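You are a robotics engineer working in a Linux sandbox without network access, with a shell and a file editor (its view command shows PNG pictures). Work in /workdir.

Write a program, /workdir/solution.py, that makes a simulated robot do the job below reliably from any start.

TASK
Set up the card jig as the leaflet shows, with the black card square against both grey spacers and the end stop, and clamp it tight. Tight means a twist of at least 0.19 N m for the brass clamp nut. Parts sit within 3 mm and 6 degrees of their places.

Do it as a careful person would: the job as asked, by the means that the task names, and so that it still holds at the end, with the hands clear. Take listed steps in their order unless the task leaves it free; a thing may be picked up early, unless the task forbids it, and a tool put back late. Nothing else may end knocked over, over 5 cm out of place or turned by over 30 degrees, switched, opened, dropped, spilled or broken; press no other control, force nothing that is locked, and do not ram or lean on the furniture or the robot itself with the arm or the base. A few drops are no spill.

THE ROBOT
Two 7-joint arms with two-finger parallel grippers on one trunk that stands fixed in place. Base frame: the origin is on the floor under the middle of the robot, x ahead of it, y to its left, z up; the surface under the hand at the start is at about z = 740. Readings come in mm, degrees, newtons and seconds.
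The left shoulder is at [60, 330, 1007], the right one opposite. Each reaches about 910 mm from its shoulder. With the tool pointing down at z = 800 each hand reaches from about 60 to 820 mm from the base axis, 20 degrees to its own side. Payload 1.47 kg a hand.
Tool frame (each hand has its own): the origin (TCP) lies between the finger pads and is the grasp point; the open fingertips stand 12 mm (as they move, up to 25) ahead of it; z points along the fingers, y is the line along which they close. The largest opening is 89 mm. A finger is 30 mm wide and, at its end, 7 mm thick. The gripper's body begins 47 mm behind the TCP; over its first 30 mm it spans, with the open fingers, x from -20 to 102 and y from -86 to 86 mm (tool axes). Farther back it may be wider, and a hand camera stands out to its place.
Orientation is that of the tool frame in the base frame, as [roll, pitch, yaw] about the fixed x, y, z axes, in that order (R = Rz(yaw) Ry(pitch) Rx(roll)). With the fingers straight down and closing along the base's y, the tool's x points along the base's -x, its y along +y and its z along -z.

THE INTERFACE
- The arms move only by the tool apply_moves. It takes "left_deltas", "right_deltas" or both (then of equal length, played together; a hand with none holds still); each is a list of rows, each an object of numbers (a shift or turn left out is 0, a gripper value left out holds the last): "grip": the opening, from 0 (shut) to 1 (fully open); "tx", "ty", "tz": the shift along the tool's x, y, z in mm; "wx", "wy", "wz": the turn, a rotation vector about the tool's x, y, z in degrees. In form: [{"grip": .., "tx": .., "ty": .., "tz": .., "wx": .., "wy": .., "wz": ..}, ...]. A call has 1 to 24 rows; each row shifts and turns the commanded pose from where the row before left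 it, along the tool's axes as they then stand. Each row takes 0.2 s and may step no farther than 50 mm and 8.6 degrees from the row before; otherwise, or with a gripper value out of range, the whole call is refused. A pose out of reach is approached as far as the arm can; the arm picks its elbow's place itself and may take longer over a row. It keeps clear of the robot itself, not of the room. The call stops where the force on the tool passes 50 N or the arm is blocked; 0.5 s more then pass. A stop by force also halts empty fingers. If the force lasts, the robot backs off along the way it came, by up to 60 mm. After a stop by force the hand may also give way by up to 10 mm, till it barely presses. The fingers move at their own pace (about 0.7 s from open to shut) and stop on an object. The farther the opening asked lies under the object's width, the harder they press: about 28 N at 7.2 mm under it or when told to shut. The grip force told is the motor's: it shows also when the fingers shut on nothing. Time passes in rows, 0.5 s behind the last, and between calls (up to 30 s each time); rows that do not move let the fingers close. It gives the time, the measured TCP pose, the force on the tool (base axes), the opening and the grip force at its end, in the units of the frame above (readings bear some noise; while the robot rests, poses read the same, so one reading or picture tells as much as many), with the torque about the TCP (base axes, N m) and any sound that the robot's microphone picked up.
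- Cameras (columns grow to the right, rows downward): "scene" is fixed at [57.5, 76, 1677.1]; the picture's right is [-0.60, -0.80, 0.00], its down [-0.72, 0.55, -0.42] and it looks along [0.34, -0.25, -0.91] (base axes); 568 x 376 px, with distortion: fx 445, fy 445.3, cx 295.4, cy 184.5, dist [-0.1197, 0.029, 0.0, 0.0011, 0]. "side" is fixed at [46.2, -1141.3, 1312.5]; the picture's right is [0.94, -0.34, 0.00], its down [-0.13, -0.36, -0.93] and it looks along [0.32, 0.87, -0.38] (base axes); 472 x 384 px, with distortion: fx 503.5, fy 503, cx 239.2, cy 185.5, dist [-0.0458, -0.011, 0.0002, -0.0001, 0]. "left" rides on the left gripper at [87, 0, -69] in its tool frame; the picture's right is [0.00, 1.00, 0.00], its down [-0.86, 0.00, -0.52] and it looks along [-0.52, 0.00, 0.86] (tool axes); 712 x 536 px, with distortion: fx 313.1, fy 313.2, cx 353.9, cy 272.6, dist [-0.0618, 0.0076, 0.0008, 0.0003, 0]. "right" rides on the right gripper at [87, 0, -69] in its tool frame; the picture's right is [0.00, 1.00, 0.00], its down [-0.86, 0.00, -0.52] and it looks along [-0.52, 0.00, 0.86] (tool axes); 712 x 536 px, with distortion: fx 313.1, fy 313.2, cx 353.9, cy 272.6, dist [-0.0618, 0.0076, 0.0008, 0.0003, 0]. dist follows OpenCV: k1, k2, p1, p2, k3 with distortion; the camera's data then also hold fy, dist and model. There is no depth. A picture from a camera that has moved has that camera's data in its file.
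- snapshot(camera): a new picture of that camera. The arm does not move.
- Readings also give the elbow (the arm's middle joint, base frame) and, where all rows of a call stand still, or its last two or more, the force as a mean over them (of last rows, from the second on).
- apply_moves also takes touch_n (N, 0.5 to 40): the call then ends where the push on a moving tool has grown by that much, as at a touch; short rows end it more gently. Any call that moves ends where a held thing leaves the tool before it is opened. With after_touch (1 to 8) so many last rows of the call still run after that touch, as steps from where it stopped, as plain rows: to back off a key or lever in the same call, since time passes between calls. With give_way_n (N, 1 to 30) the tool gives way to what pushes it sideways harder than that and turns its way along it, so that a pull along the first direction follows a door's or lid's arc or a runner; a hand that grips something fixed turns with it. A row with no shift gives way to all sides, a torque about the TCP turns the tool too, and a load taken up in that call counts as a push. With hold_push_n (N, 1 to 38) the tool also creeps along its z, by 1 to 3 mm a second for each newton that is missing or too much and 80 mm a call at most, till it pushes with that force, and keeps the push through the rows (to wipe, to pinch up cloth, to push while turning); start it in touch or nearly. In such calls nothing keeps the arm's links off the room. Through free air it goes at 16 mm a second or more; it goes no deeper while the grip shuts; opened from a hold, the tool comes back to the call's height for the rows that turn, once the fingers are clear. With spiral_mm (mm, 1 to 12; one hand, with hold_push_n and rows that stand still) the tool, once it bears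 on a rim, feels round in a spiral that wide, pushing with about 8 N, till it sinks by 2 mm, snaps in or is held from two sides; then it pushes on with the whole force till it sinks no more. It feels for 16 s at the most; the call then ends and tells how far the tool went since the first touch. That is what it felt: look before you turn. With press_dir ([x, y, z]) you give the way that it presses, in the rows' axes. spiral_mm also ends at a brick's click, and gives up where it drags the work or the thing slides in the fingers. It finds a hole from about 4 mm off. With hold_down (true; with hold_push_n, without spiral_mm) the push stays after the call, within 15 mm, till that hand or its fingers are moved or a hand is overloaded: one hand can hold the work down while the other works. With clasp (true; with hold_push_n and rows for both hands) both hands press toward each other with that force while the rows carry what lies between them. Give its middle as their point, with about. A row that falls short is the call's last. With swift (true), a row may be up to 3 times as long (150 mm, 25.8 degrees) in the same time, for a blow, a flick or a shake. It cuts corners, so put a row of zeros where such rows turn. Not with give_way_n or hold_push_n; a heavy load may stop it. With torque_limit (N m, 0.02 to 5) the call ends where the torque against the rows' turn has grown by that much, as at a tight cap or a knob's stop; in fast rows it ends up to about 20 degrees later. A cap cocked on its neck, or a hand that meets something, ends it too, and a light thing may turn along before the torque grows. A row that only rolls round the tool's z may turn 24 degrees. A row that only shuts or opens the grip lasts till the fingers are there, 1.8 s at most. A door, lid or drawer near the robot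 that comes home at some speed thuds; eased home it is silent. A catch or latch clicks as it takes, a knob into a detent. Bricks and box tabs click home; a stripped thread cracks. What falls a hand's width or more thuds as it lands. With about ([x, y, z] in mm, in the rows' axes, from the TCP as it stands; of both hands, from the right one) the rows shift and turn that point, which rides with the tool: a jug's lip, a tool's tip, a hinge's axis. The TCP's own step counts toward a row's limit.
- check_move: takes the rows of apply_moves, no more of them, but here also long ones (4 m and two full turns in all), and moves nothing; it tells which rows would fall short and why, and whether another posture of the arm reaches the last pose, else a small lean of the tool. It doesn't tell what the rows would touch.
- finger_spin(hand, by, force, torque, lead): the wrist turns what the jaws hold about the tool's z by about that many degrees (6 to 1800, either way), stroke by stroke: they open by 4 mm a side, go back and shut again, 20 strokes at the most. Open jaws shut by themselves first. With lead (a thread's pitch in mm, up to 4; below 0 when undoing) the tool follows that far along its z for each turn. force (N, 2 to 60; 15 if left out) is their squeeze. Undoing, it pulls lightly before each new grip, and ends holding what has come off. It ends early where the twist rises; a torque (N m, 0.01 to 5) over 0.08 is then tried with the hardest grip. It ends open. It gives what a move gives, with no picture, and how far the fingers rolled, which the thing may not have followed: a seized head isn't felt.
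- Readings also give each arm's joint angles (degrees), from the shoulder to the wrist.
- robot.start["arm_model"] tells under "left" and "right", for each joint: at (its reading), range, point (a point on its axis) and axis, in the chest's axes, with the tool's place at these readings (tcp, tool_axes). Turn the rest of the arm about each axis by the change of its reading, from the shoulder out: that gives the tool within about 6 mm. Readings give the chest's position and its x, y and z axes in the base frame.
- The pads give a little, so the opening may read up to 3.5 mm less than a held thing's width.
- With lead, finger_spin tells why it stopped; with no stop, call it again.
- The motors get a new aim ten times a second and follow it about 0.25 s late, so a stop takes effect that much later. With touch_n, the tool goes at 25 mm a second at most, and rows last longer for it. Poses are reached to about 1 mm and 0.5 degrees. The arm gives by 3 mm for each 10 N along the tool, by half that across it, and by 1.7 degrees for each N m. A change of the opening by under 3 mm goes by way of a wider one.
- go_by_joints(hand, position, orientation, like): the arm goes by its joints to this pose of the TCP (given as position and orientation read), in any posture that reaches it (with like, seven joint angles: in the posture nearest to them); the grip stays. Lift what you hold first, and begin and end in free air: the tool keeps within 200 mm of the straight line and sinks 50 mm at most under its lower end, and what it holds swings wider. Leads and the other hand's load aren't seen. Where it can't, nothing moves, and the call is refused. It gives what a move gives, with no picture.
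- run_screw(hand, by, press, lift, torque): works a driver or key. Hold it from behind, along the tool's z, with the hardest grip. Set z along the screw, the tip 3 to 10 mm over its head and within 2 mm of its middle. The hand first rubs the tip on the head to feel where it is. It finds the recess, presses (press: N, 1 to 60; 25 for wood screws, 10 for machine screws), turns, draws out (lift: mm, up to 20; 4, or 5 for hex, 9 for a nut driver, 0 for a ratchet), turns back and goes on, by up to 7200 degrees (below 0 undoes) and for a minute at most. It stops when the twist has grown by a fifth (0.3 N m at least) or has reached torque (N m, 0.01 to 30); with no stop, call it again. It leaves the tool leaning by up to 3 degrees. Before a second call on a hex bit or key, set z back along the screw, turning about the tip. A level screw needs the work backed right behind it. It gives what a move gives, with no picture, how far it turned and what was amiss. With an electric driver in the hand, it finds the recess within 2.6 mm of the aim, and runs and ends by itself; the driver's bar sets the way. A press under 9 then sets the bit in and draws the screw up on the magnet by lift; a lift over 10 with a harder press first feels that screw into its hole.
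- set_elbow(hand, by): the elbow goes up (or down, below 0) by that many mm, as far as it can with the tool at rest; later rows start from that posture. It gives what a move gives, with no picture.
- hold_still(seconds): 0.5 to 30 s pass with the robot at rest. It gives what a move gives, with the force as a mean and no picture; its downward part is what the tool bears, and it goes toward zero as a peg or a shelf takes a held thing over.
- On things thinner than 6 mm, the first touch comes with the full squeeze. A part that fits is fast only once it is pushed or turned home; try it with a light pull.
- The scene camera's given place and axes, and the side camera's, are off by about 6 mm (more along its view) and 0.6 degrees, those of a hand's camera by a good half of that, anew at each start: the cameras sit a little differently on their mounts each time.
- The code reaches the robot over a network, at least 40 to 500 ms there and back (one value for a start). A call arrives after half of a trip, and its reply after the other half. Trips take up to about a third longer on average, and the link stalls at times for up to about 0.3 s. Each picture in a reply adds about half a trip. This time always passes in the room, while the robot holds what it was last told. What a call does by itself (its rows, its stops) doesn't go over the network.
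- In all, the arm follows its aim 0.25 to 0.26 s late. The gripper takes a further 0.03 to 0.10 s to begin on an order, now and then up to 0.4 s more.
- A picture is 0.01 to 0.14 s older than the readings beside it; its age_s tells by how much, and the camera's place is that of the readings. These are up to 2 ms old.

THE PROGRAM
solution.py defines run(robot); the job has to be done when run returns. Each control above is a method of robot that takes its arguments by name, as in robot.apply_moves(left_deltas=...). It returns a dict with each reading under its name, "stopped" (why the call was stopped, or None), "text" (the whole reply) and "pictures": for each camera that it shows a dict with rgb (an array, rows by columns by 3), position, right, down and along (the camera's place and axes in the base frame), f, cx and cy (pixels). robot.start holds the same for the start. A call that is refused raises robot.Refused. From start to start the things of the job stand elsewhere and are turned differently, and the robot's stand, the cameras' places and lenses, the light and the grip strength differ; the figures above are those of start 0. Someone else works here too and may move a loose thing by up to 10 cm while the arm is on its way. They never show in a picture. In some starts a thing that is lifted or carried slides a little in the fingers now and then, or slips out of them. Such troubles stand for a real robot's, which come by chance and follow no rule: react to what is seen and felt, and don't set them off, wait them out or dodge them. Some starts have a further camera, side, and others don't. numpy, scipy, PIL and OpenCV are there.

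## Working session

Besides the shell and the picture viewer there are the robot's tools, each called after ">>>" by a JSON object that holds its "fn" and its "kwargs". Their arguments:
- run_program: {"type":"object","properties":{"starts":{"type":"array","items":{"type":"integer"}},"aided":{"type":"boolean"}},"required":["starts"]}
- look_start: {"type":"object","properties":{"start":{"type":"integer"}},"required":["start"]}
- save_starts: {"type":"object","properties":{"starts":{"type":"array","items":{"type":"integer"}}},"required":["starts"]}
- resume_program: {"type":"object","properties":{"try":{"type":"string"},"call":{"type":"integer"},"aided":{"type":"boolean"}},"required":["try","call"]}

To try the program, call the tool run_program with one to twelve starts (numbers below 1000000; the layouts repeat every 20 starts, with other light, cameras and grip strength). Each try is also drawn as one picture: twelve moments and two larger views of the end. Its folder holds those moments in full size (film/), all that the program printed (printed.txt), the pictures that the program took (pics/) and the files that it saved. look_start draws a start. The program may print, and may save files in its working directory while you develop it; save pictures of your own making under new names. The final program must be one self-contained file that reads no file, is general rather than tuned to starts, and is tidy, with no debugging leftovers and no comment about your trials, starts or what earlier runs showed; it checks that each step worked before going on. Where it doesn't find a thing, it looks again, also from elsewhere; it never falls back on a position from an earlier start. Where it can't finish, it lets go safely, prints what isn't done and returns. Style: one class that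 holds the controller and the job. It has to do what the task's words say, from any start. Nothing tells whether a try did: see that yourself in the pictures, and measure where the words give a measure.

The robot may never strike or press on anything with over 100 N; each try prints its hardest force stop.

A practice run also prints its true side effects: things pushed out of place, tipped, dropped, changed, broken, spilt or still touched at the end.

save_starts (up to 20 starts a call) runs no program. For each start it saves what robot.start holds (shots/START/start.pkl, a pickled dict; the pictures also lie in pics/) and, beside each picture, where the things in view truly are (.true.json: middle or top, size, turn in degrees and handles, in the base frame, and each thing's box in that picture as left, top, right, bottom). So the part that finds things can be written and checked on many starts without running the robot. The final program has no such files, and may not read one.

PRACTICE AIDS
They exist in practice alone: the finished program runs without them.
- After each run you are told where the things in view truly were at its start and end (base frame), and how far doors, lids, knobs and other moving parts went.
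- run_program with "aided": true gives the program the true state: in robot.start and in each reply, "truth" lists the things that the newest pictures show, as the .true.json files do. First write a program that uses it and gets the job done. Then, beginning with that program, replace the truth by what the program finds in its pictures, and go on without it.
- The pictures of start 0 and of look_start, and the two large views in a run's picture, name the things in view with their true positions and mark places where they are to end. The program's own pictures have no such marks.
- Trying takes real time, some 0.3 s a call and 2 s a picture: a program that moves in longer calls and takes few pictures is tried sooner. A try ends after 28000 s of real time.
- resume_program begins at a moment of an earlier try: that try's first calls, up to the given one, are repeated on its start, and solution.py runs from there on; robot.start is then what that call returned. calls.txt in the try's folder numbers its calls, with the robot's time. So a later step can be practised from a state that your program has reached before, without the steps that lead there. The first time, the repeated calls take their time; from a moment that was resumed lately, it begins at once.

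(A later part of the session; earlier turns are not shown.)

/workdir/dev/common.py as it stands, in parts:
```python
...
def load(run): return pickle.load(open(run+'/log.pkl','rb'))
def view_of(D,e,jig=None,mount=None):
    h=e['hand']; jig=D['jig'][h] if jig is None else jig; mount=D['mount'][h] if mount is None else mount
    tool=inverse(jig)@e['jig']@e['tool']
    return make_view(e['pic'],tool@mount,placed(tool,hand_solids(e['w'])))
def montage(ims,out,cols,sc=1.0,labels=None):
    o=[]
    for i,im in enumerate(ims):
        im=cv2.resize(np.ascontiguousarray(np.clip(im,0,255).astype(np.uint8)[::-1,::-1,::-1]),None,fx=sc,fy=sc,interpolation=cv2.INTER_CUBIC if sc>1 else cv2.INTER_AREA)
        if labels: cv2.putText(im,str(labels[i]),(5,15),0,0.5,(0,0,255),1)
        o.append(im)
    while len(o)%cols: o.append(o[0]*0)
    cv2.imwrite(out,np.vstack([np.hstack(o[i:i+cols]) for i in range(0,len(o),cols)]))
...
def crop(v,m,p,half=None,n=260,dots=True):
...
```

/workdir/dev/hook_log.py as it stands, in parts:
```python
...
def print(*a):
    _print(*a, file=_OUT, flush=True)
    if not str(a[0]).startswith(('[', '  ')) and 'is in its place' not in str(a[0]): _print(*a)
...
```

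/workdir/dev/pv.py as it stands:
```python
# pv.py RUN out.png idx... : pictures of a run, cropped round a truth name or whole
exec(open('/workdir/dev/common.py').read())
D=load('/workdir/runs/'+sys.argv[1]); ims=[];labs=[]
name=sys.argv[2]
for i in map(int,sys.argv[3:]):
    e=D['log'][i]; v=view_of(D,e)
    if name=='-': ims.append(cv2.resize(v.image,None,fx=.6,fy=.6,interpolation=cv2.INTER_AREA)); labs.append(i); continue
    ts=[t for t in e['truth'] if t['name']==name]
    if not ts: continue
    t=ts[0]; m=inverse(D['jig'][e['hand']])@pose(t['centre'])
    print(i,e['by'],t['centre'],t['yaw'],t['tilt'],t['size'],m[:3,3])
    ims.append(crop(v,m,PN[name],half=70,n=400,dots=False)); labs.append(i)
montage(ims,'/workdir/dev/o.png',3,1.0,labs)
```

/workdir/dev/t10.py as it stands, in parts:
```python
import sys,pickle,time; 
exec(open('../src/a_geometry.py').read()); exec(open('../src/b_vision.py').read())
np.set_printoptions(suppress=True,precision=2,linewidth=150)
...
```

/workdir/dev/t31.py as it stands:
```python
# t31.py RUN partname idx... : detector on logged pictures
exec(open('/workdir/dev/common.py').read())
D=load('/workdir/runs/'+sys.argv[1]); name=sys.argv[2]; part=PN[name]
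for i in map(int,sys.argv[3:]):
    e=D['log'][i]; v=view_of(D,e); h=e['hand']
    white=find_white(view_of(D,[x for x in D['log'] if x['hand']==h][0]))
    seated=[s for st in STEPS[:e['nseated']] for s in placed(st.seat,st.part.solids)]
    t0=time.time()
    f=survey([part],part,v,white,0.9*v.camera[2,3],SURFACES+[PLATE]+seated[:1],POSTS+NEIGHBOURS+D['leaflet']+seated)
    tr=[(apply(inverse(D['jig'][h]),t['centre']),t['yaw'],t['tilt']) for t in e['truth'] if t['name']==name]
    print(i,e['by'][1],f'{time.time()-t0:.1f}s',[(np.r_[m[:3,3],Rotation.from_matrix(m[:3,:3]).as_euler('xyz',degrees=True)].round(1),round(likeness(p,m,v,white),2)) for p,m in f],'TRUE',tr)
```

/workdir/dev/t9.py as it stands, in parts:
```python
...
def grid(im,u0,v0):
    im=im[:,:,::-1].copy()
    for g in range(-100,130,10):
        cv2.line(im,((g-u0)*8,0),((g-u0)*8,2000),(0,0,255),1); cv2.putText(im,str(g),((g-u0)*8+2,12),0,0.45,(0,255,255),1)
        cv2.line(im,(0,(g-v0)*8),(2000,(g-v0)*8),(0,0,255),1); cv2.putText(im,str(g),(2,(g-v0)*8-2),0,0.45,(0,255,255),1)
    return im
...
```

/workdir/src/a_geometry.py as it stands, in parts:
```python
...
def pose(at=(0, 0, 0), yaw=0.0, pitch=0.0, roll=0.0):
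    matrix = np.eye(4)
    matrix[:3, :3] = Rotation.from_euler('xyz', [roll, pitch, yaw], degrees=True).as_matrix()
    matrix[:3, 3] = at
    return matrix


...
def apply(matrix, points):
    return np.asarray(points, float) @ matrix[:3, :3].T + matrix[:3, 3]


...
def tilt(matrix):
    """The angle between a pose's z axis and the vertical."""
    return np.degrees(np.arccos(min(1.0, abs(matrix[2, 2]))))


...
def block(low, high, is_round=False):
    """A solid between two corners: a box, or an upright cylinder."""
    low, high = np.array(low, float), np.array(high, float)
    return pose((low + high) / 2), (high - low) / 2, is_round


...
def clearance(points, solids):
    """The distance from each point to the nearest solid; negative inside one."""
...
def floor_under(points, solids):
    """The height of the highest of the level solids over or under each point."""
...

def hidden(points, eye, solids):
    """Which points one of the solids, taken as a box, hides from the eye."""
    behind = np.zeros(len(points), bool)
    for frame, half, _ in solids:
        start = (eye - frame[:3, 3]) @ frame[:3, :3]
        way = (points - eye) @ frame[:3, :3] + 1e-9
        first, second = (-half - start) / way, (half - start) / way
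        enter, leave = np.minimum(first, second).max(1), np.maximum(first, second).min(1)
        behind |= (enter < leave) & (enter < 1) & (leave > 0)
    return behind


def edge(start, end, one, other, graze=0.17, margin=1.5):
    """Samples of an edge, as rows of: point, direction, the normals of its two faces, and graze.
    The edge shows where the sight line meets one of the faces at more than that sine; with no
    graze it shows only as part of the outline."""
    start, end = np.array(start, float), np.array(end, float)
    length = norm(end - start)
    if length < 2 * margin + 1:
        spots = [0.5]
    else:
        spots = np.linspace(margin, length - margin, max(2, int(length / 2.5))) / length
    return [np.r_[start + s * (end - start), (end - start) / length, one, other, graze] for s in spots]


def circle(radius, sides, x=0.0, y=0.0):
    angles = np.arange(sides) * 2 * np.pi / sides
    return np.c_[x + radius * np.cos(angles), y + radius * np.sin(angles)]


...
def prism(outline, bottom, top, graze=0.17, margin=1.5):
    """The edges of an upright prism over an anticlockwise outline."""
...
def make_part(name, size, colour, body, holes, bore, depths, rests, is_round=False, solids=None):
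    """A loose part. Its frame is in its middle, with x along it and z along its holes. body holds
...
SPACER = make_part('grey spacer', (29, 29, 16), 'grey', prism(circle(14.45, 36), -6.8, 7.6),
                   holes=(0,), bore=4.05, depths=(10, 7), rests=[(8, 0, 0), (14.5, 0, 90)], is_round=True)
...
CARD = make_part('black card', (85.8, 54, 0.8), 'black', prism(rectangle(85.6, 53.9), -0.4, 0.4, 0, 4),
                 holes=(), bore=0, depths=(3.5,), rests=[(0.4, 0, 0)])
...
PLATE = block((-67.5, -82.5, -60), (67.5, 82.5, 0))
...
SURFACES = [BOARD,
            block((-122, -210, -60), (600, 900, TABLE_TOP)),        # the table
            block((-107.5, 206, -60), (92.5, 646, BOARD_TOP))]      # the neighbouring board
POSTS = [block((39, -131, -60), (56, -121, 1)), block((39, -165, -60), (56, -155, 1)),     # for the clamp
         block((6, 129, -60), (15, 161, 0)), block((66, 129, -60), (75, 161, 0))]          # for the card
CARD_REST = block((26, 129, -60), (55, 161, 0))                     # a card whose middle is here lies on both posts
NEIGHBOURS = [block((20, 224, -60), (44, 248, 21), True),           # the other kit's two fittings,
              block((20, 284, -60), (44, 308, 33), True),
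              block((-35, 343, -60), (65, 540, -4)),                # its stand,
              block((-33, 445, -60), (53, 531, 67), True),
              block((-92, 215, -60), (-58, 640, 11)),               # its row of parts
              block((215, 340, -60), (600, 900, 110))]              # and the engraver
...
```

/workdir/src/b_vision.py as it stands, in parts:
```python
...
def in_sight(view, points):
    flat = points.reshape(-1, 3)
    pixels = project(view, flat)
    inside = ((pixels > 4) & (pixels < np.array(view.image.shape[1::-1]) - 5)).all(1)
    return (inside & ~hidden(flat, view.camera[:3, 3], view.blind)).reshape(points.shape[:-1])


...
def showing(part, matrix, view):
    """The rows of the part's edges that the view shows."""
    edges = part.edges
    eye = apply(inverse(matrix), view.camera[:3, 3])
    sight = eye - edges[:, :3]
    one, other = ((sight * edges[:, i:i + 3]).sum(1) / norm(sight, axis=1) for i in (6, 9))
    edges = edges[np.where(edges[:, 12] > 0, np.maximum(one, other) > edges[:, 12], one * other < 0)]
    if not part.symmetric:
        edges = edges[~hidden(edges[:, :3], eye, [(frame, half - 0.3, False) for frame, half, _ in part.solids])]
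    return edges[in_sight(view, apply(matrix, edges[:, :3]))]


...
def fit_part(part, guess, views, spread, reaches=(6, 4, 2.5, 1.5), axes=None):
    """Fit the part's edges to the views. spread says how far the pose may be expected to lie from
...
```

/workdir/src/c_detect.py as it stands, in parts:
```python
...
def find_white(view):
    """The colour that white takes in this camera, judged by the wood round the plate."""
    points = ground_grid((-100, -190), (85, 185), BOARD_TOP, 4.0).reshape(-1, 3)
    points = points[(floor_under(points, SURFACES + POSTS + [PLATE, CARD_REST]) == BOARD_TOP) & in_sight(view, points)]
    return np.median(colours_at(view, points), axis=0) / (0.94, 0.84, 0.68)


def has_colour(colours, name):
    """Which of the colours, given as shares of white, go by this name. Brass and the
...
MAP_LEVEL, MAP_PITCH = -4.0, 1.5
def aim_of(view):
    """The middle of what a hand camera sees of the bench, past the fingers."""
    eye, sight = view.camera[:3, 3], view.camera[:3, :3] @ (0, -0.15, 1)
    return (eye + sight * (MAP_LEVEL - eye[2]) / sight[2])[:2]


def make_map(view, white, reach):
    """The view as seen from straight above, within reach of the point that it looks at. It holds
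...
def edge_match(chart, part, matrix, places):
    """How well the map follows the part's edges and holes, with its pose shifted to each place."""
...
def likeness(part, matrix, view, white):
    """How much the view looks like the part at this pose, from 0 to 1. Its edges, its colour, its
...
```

```bash
cd /workdir && sed -n 1,45p runs/019_start67/log.txt | sed 's/  */ /g' | cut -c1-200 | grep -v "scan"; sed -n 48,62p runs/019_start67/calls.txt 2>/dev/null | cut -c1-200; ls runs/019_start67 | head; pip list 2>/dev/null | grep -i "mujoco\|bullet\|numba\|torch\|trimesh"
```

```text
 call 2 go_by_joints right [90.2, -42.9, -53.0, 112.4, -33.1, 95.7, -137.6] -> [-3.2, 2.8, 26.3, 115.2, -1.5, 62.3, -138.7]
[30 c17] calibrate ([ 1.5 -0.9 -5.6 -0.1 0.3 0. ], [-1.8 6.5 0.5 0. 0. -0. ], 1.00)
[30 c17] leaflet [329.9 -2.5 66.1 0. 29.7 0. ]
[66 c23] < inspect riser block [-63.4 147.1 -5.7] -> ([-63.5 147.2 -6. 0. -0. 2. ], (view, view))
[66 c23] < is_seated step riser block [-63.5 147.2 -6. 0. -0. 2. ] -> False
[66 c23] < plan riser block [-63.5 147.2 -6. 0. -0. 2. ] -> {part=riser block hand=right room=7 held=[ 0. 0. 20.9 180. 0. 180. ] across=48.00 cost=0.00 pinch=False target=[-2.5 7.5 6. 0. 0. 0. ]}
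[74 c25] fit take riser block [-63.2 146.9 -5.7 -0. 0. 1.9] 1.00 moved [ 0.1 -0.1 -0. -0. 0. -0.1] pic 7
[80 c28] < take -> True held [ 0.2 0. 20.5 -180. 0.2 -180. ] w 47.90
[84 c30] DROPPED riser block [-4.6 6.8 29. 0.1 0. 0. ]
[86 c31] !! travel failed right [ -2.3 7.5 44.5 -180. -0.2 -180. ] at [ -4.2 6.6 49.5 179.9 -0.1 -180. ] (6.30, 11.20, 18.20, 132.60, -5.60, 36.90, -151.30) stretch 378.00 wrist 24.54
[86 c31] < push_on_pins -> False [-4.4 6.7 29. 0.1 -0.1 0. ]
[86 c31] > give_up_hold
The riser block slipped out of the fingers.
[89 c33] < let_go -> [-4.4 6.7 29. 0.1 -0.1 0. ]
[89 c33] < give_up_hold -> None
[108 c39] < inspect riser block [-4.4 6.7 6. ] -> ([-17.6 46.2 15.7 -0.3 15.4 4.8], (view, view))
[108 c39] < is_seated step riser block [-17.6 46.2 15.7 -0.3 15.4 4.8] -> False
[108 c39] < plan riser block [-17.6 46.2 15.7 -0.3 15.4 4.8] -> {part=riser block hand=right room=7 held=[ 0. 0. 20.9 180. 0. 180. ] across=48.00 cost=0.01 pinch=False target=[-2.5 7.5 6. 0. 0. 0. ]}
[121 c41] fit take riser block [-17.3 46.1 16. -0.5 15.4 4.6] 0.95 moved [ 0.2 0. 0. 0.1 0. -0.2] pic 10
[130 c46] < take -> True held [ 0.6 0. 21. -180. 0.1 -180. ] w 48.00
[135 c50] fit measure_hold riser block [-2.2 6.4 22.5 0.2 -0.1 -0.2] 0.98 moved [ 0. -0.3 -0.7 0.2 -0.4 -0. ] pic 11
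[135 c50] < measure_hold -> True [ 0.6 -0.3 21.7 -179.8 0.5 -180. ] pic 11
[135 c50] plate ([-0. -0.2 -0.6 0. 0. -0. ], 0.96)
 call 57 apply_moves ['_send2', 'move', 'shift'] {'stopped': 'stopped in row 7 (right hand): the force on the tool changed by as muc'} F [-0.4, -0.2, -0.7] w 48.0
 call 58 apply_moves ['_send2', 'push_on_pins', 'g'] {'the right tool went since the first touch': [-3.2, -1.6, -1.1]} F [-2.7, -1.3, 12.6] w 48.0
[163 c58] < push_on_pins -> True [-5.5 6.1 4.7 0.3 -0. -0.9]
[167 c60] < let_go -> [-5.5 6.1 4.7 0.3 -0. -0.9]
[167 c61] fit place riser block [-5.5 6.2 6.2 0.2 -0. -0.8] 0.99 moved [ 0. 0.1 0.2 -0. 0. 0. ] pic 12
[167 c61] < is_seated step riser block [-5.5 6.2 6.2 0.2 -0. -0.8] -> False
[191 c68] < inspect riser block [-5.5 6.2 6.2] -> None
[283 c83] < inspect riser block [-5.2 6.5 5.3] -> None
48 133.2 s apply_moves
49 134.7 s apply_moves
50 135.0 s snapshot
51 137.0 s apply_moves
52 138.1 s apply_moves
53 139.2 s apply_moves
54 140.4 s apply_moves
55 141.5 s apply_moves
56 142.6 s apply_moves
57 144.7 s apply_moves
58 162.7 s apply_moves
59 164.8 s apply_moves
60 166.7 s apply_moves
61 167.1 s snapshot
62 168.6 s apply_moves
calls.txt
film
film.png
log.pkl
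log.txt
pics
printed.txt
solution.py
```

```bash
cd /workdir && python dev/t31.py 019_start63 'grey spacer' 24 25 26 32 33 34 35 36 37 38 39 | cut -c1-250; python dev/pv.py 019_start63 'grey spacer' 24 25 26 34 36 37
```

```text
24 inspect 7.4s [(array([122.1, 164.4,  -2.9,  92.1,  -0.9, -96.4]), np.float32(0.79))] TRUE [(array([129.46, 287.61, -11.33]), -10.0, 0), (array([123.5 , 165.61,  -5.33]), 85.0, 90)]
25 inspect 4.9s [] TRUE [(array([129.46, 287.61, -11.33]), -10.0, 0), (array([123.5 , 165.61,  -5.33]), 85.0, 90)]
26 locate 8.6s [(array([129.4, 287.6, -10.1,   0.4,  -0.6, -10.2]), np.float32(0.95))] TRUE [(array([129.46, 287.61, -11.33]), -10.0, 0), (array([123.5 , 165.61,  -5.33]), 85.0, 90)]
32 locate 4.2s [] TRUE [(array([26.54, 49.58,  8.67]), 52.0, 0), (array([123.5 , 165.61,  -5.33]), 85.0, 90)]
33 locate 6.0s [] TRUE [(array([26.66, 49.87,  7.65]), 52.0, 0), (array([123.47, 166.03,  -6.35]), 85.0, 90)]
34 locate 5.7s [] TRUE [(array([26.66, 49.87,  7.65]), 52.0, 0), (array([123.47, 166.03,  -6.35]), 85.0, 90)]
35 locate 6.0s [] TRUE [(array([26.54, 49.58,  8.67]), 52.0, 0), (array([123.5 , 165.61,  -5.33]), 85.0, 90)]
36 locate 4.3s [] TRUE [(array([26.66, 49.87,  7.65]), 52.0, 0), (array([123.47, 166.03,  -6.35]), 85.0, 90)]
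37 locate 5.8s [] TRUE [(array([26.54, 49.58,  8.67]), 52.0, 0), (array([123.5 , 165.61,  -5.33]), 85.0, 90)]
38 locate 4.7s [] TRUE [(array([26.54, 49.58,  8.67]), 52.0, 0), (array([123.5 , 165.61,  -5.33]), 85.0, 90)]
39 locate 5.0s [] TRUE [(array([26.54, 49.58,  8.67]), 52.0, 0), (array([123.5 , 165.61,  -5.33]), 85.0, 90)]
24 ['look_at', 'inspect', 'g', 'locate'] [502.0, 237.0, 748.0] -10.0 0 [29.0, 28.0, 16.0] [129.46 287.61 -11.33]
25 ['look_at', 'inspect', 'g', 'locate'] [502.0, 237.0, 748.0] -10.0 0 [29.0, 28.0, 16.0] [129.46 287.61 -11.33]
26 ['look_at', 'locate', 'place', 'run'] [502.0, 237.0, 748.0] -10.0 0 [29.0, 28.0, 16.0] [129.46 287.61 -11.33]
34 ['look_at', 'locate', 'place', 'run'] [399.0, -1.0, 768.0] 52.0 0 [29.0, 28.0, 16.0] [26.66 49.87  7.65]
36 ['look_at', 'locate', 'place', 'run'] [399.0, -1.0, 768.0] 52.0 0 [29.0, 28.0, 16.0] [26.66 49.87  7.65]
37 ['look_at', 'locate', 'place', 'run'] [399.0, -1.0, 768.0] 52.0 0 [29.0, 28.0, 16.0] [26.54 49.58  8.67]
```

```bash
cd /workdir && cat > dev/t34.py <<'EOF'
exec(open('/workdir/dev/common.py').read())
D=load('/workdir/runs/019_start63'); ims=[];labs=[]
for i in (24,25,26,33,34,35,36,37,38):
    e=D['log'][i]; v=view_of(D,e); h=e['hand']
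    white=find_white(view_of(D,[x for x in D['log'] if x['hand']==h][0]))
    m=pose((123.5,165.6,-5.5),-96.4,0,90)
    m2,s=fit_part(SPACER,m,[v],(3,3,.2,.05,.05,4))
    print(i,in_sight(v,m[None,:3,3]),m2[:3,3],s,likeness(SPACER,m2,v,white), aim_of(v), v.camera[:3,3])
    ims.append(crop(v,m2,SPACER,half=50,n=330)); labs.append(i)
montage(ims,'/workdir/dev/o.png',3,1.0,labs)
EOF
python dev/t34.py
```

```text
24 [ True] [124.05 165.79  -5.48] 0.7111611 0.6800706 [25.18 63.83] [ -8.21  74.27 179.9 ]
25 [ True] [123.31 165.82  -5.49] 0.7962963 0.6117647 [ 56.16 106.33] [ 21.76 113.   180.2 ]
26 [ True] [123.79 166.02  -5.5 ] 0.7847243 0.63712126 [ 56.85 106.63] [  7.89  99.09 264.06]
33 [False] [124.47 164.95  -5.5 ] 0.78030026 0.0 [15.89 -1.64] [-30.12 -15.29 249.5 ]
34 [ True] [124.63 164.99  -5.5 ] 0.7580645 0.75555557 [   3.56 -131.32] [ -44.25 -131.52  246.18]
35 [ True] [124.11 165.77  -5.49] 0.8923536 0.8923536 [  5.19 143.05] [-44.23 153.01 256.06]
36 [ True] [124.08 165.12  -5.5 ] 0.64675456 0.4 [114.5  -79.17] [ 67.32 -78.95 247.62]
37 [ True] [124.1  165.32  -5.5 ] 0.8110476 0.8110476 [116.15 123.41] [ 66.98 127.35 255.2 ]
38 [ True] [123.96 166.32  -5.49] 0.63197005 0.55592144 [110.94 453.51] [ 71.41 426.19 256.06]
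```

View /workdir/dev/o.png

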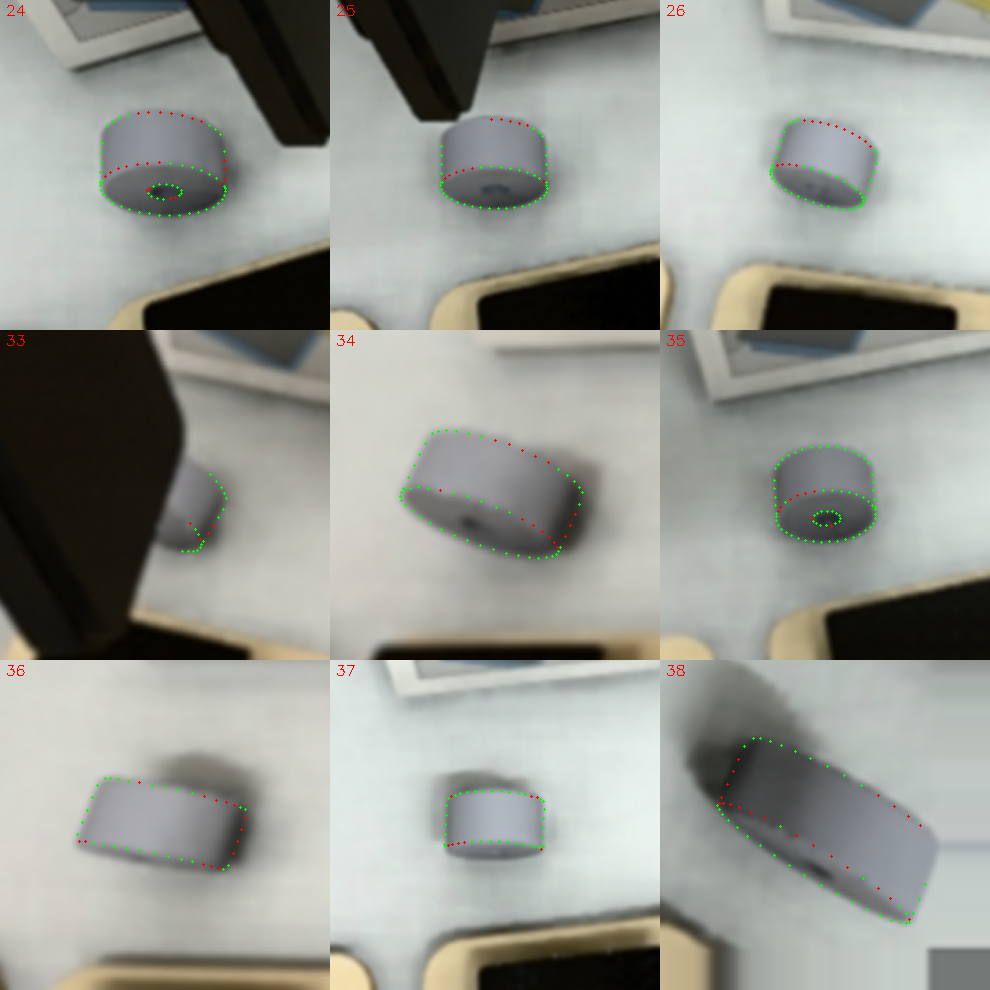

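```bash
cd /workdir && cat > dev/t35.py <<'EOF'
exec(open('/workdir/dev/common.py').read())
D=load('/workdir/runs/019_start63'); ims=[];labs=[]
part=SPACER
for i in (24,25,26,35,37):
    e=D['log'][i]; view=view_of(D,e); h=e['hand']
    white=find_white(view_of(D,[x for x in D['log'] if x['hand']==h][0]))
    chart=make_map(view,white,0.9*view.camera[2,3])
    floors=SURFACES+[PLATE]; taken=POSTS+NEIGHBOURS+D['leaflet']
    coloured = cv2.blur((has_colour(chart.colours, part.colour) & chart.seen).astype(np.float32),
                        (int(part.size[1] / MAP_PITCH) | 1,) * 2)
    busy = cv2.blur(np.abs(chart.field), (int(1.2 * part.size[0] / MAP_PITCH) | 1,) * 2)
    k=np.unravel_index(norm(chart.grid[...,:2]-(124,165.8),axis=-1).argmin(),busy.shape)
    places = chart.grid[::2, ::2][((coloured > 0.35) & (busy > 0.08))[::2, ::2]]
    places[:, 2] = floor_under(places, floors + [CARD_REST] * (part is CARD))
    places = places[np.isfinite(places[:, 2])]
    rise = places[:, 2:] + part.size[2] / 2 - MAP_LEVEL
    places[:, :2] += (chart.eye[:2] - places[:, :2]) * rise / (chart.eye[2] - MAP_LEVEL)
    places = places[clearance(places + (0, 0, part.size[2] / 2), taken) > 0]
    rest=part.rests[1]; yaws=range(0,180,10)
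    scores = np.array([edge_match(chart, part, pose(yaw=yaw) @ rest, places) for yaw in yaws]); best=scores.max(0)
    near=norm(places[:,:2]-(124,165.8),axis=1)<4
    print(i,'col',coloured[k],'busy',busy[k],'n',len(places),'near',near.sum(),best[near].max() if near.any() else None, chart.colours[k])
    for _ in range(7):
        top=best.argmax(); print('   ',places[top],round(best[top],2),yaws[scores[:,top].argmax()]); best[norm(places - places[top], axis=1) < 8] = 0
EOF
python dev/t35.py
```

```text
24 col 0.9639889 busy 0.3534381 n 4206 near 6 0.41778892278671265 [0.66 0.66 0.68]
    [48.32 75.81  0.  ] 0.42 10
    [123.77 166.78 -20.  ] 0.42 90
    [39.91 75.81  0.  ] 0.37 10
    [-49.83  73.01   0.  ] 0.37 170
    [42.71 19.73  0.  ] 0.36 90
    [25.89 75.81  0.  ] 0.34 20
    [108.12 182.43 -20.  ] 0.33 40
25 col 0.8891967 busy 0.3774975 n 3798 near 6 0.41947683691978455 [0.7  0.7  0.73]
    [42.54 14.04  0.  ] 0.56 90
    [42.54 22.45  0.  ] 0.5 90
    [39.73  5.63  0.  ] 0.46 90
    [-35.99  81.35   0.  ] 0.45 0
    [-5.14 81.35  0.  ] 0.44 0
    [-21.97  81.35   0.  ] 0.44 0
    [ 3.27 81.35  0.  ] 0.44 0
26 col 1.0 busy 0.4127089 n 6423 near 4 0.44690603017807007 [0.84 0.84 0.89]
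    [-34.8   77.01   0.  ] 0.58 0
    [-43.4   77.01   0.  ] 0.57 0
    [-26.2   77.01   0.  ] 0.54 0
    [-17.61  77.01   0.  ] 0.54 0
    [-9.01 77.01  0.  ] 0.53 0
    [-0.41 77.01  0.  ] 0.52 0
    [11.05 77.01  0.  ] 0.5 0
35 col 0.9501385 busy 0.39377913 n 6139 near 5 0.45946231484413147 [0.55 0.54 0.55]
    [-33.26 239.6  -12.  ] 0.52 70
    [-96.26 239.6  -12.  ] 0.48 100
    [ 59.84 195.88 -20.  ] 0.48 0
    [43.49 81.08  0.  ] 0.48 0
    [ 50.57 195.88 -20.  ] 0.47 0
    [121.69 164.95 -20.  ] 0.46 90
    [-82.4  195.88 -20.  ] 0.45 0
37 col 1.0 busy 0.45484307 n 5161 near 4 0.45166540145874023 [0.85 0.85 0.89]
    [29.3  79.07  0.  ] 0.54 0
    [52.19 79.07  0.  ] 0.54 0
    [ 100.47 -110.4   -20.  ] 0.53 90
    [20.71 79.07  0.  ] 0.53 0
    [ 100.47 -101.12  -20.  ] 0.52 90
    [100.47  78.25 -20.  ] 0.52 90
    [100.47 -73.28 -20.  ] 0.52 90
```

```bash
cd /workdir && nproc && free -g | head -2 && python dev/pv.py 019_start70 'brass clamp nut' 74 75 79 80 82 83 84 85 86 87 88 89 | cut -c1-150
```

```text
2
               total        used        free      shared  buff/cache   available
Mem:               3           0           3           0           0           3
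74 ['look_at', 'inspect', 'g', 'locate'] [419.0, -39.0, 771.0] -137.0 64 [24.0, 23.0, 14.0] [-53.7   11.51  11.43]
75 ['look_at', 'inspect', 'g', 'locate'] [419.0, -39.0, 771.0] -137.0 64 [24.0, 23.0, 14.0] [-53.7   11.51  11.43]
79 ['look_at', 'inspect', 'g', 'locate'] [411.0, -39.0, 771.0] -84.0 90 [24.0, 23.0, 14.0] [-61.7   11.53  11.43]
80 ['look_at', 'inspect', 'g', 'locate'] [411.0, -39.0, 771.0] -84.0 90 [24.0, 23.0, 14.0] [-61.7   11.53  11.43]
82 ['look_at', 'inspect', 'g', 'locate'] [419.0, -42.0, 771.0] 152.0 65 [24.0, 23.0, 14.0] [-53.7    8.51  11.43]
83 ['look_at', 'inspect', 'g', 'locate'] [419.0, -42.0, 771.0] 152.0 65 [24.0, 23.0, 14.0] [-53.7    8.51  11.43]
84 ['look_at', 'inspect', 'g', 'locate'] [412.0, -41.0, 771.0] 98.0 90 [24.0, 23.0, 14.0] [-60.7    9.53  11.43]
85 ['look_at', 'inspect', 'g', 'locate'] [412.0, -41.0, 771.0] 98.0 90 [24.0, 23.0, 14.0] [-60.7    9.53  11.43]
86 ['take', 'g', 'rearrange', 'g'] [412.0, -41.0, 771.0] 98.0 90 [24.0, 23.0, 14.0] [-60.7    9.53  11.43]
87 ['carry', 'set_down', 'rearrange', 'g'] [422.0, 89.0, 779.0] 102.0 17 [24.0, 23.0, 14.0] [-50.49 139.51  19.43]
88 ['look_at', 'inspect', 'g', 'locate'] [431.0, 74.0, 759.0] 30.0 90 [24.0, 23.0, 14.0] [-41.68 124.64  -0.26]
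89 ['look_at', 'inspect', 'g', 'locate'] [431.0, 74.0, 759.0] 30.0 90 [24.0, 23.0, 14.0] [-41.68 124.64  -0.26]
```

View /workdir/dev/o.png

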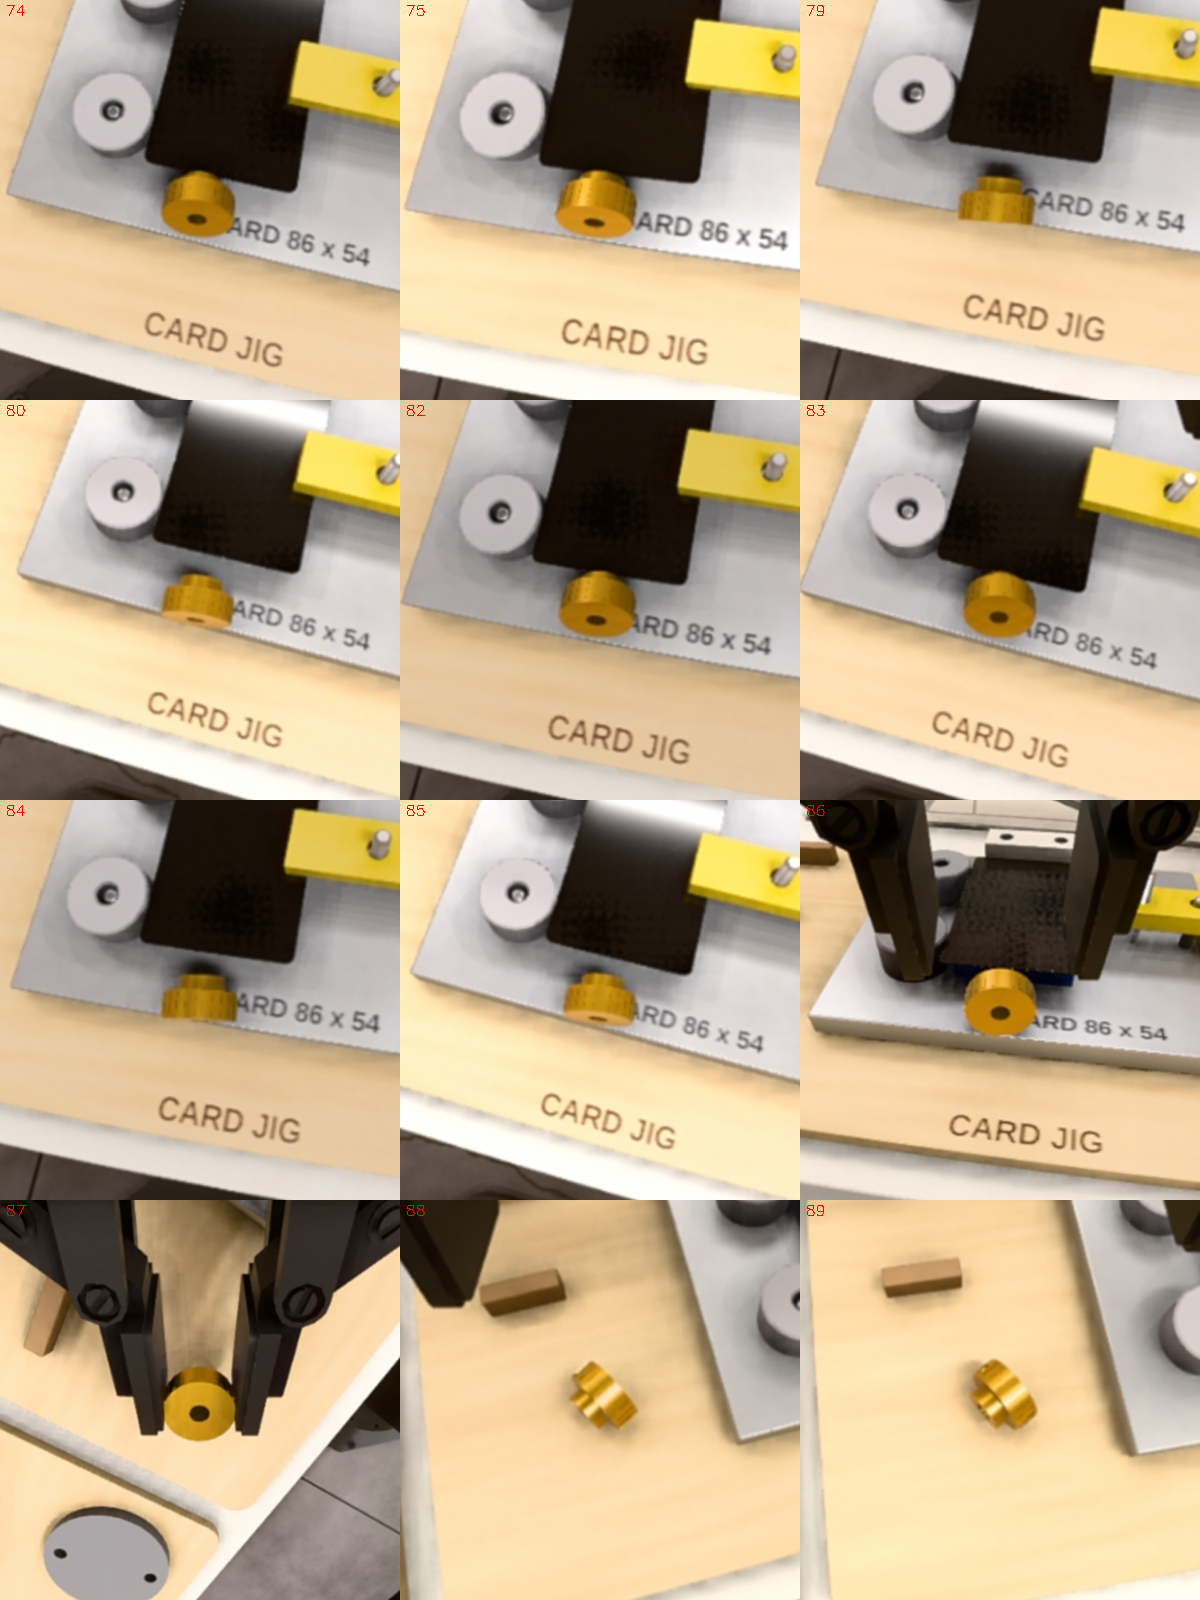

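```bash
cd /workdir && cp -r src dev/src_019 && python - <<'EOF'
import re
s=open('src/a_geometry.py').read()
old=s[s.index('def hidden('):s.index('def edge(')]
new='''def hidden(points, eye, solids):
    """Which points one of the solids hides from the eye."""
    behind = np.zeros(len(points), bool)
    for frame, half, is_round in solids:
        start = (eye - frame[:3, 3]) @ frame[:3, :3]
        way = (points - eye) @ frame[:3, :3] + 1e-9
        first, second = (-half - start) / way, (half - start) / way
        enter, leave = np.minimum(first, second).max(1), np.maximum(first, second).min(1)
        if is_round:
            pace = (way[:, :2] ** 2).sum(1)
            nearest = -way[:, :2] @ start[:2] / pace
            chord = np.sqrt(np.maximum(nearest ** 2 + (half[0] ** 2 - start[:2] @ start[:2]) / pace, 0))
            enter, leave = np.maximum(enter, nearest - chord), np.minimum(leave, nearest + chord)
        behind |= (enter < leave) & (enter < 1) & (leave > 0)
    return behind


'''
s=s.replace(old,new); open('src/a_geometry.py','w').write(s)
s=open('src/b_vision.py').read()
s=s.replace("""        edges = edges[~hidden(edges[:, :3], eye, [(frame, half - 0.3, False) for frame, half, _ in part.solids])]""",
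"""        cores = [(frame, half - 0.3, is_round) for frame, half, is_round in part.solids]
        edges = edges[~hidden(edges[:, :3], eye, cores)]""")
open('src/b_vision.py','w').write(s)
EOF
cat > dev/t36.py <<'EOF'
exec(open('/workdir/dev/common.py').read())
def mk(R=12.1,zb=-1.3,r=6,z0=-7,z1=-2):
    return make_part('n',(24,24,14),'brass',np.vstack([prism(circle(R,36),zb,7),prism(circle(r,18),z0,z1)]),holes=(0,),bore=3.2,depths=(9,7),rests=[(7,0,0),(11.5,0,90)],is_round=True,
       solids=[block((-12,-12,zb),(12,12,7),True),block((-r,-r,-7),(r,r,zb),True)])
sets=[]
for run,groups in (('019_start70',[(79,80),(84,85),(88,89),(74,75),(82,83)]),('019_start77',[(114,115)]),('019_start78',[(69,70),(67,68)])):
    D=load('/workdir/runs/'+run)
    for g in groups:
        vs=[view_of(D,D['log'][i]) for i in g]; e=D['log'][g[0]]
        t=[t for t in e['truth'] if t['name']=='brass clamp nut'][0]; c=apply(inverse(D['jig'][e['hand']]),t['centre'])
        P=mk()
        m,s=max((fit_part(P,pose(c,y,0,t['tilt']),vs,(3,3,2,3,3,6)) for y in range(0,360,15)),key=lambda f:f[1])
        print(run,g,c,m[:3,3],tilt(m),round(s,2)); sets.append((vs,m))
    del D
pickle.dump(sets,open('/workdir/dev/nutsets.pkl','wb'))
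def sc(**k):
    P=mk(**k); return np.mean([fit_part(P,m,vs,(2,2,2,2,2,2),(2.5,1.5))[1] for vs,m in sets])
for key,vals in dict(r=(5.5,6,6.5,7),zb=(-1,-1.5,-2,-2.5),z0=(-6.2,-6.6,-7,-7.4),R=(11.8,12,12.2)).items(): print(key,[(v,round(sc(**{key:v}),3)) for v in vals])
montage([crop(vs[0],m,mk(),half=22,n=300) for vs,m in sets],'/workdir/dev/o.png',4)
EOF
python dev/t36.py
```

```text
019_start70 (79, 80) [-61.7   11.53  11.43] [-61.99  11.76  13.19] 89.63013872438448 0.87
019_start70 (84, 85) [-60.7    9.53  11.43] [-60.14   9.38  12.1 ] 89.7243259463505 0.83
019_start70 (88, 89) [-41.68 124.64  -0.26] [-41.13 124.94  -0.36] 88.01715112891308 0.7
019_start70 (74, 75) [-53.7   11.51  11.43] [-54.12  11.62  12.48] 64.65221005178219 0.83
019_start70 (82, 83) [-53.7    8.51  11.43] [-54.13   8.55  12.47] 65.03831993814481 0.85
019_start77 (114, 115) [  20.26 -136.57   -1.32] [  20.84 -136.48    0.39] 89.730602781988 0.77
019_start78 (69, 70) [  71.22 -144.68   -1.1 ] [  71.37 -144.77    0.56] 89.31406668982689 0.85
019_start78 (67, 68) [  59.22 -145.66   -1.1 ] [  58.8  -146.11   -0.22] 61.260068701365405 0.83
r [(5.5, np.float32(0.797)), (6, np.float32(0.805)), (6.5, np.float32(0.826)), (7, np.float32(0.857))]
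zb [(-1, np.float32(0.717)), (-1.5, np.float32(0.848)), (-2, np.float32(0.853)), (-2.5, np.float32(0.735))]
z0 [(-6.2, np.float32(0.75)), (-6.6, np.float32(0.789)), (-7, np.float32(0.805)), (-7.4, np.float32(0.812))]
R [(11.8, np.float32(0.793)), (12, np.float32(0.804)), (12.2, np.float32(0.802))]
```

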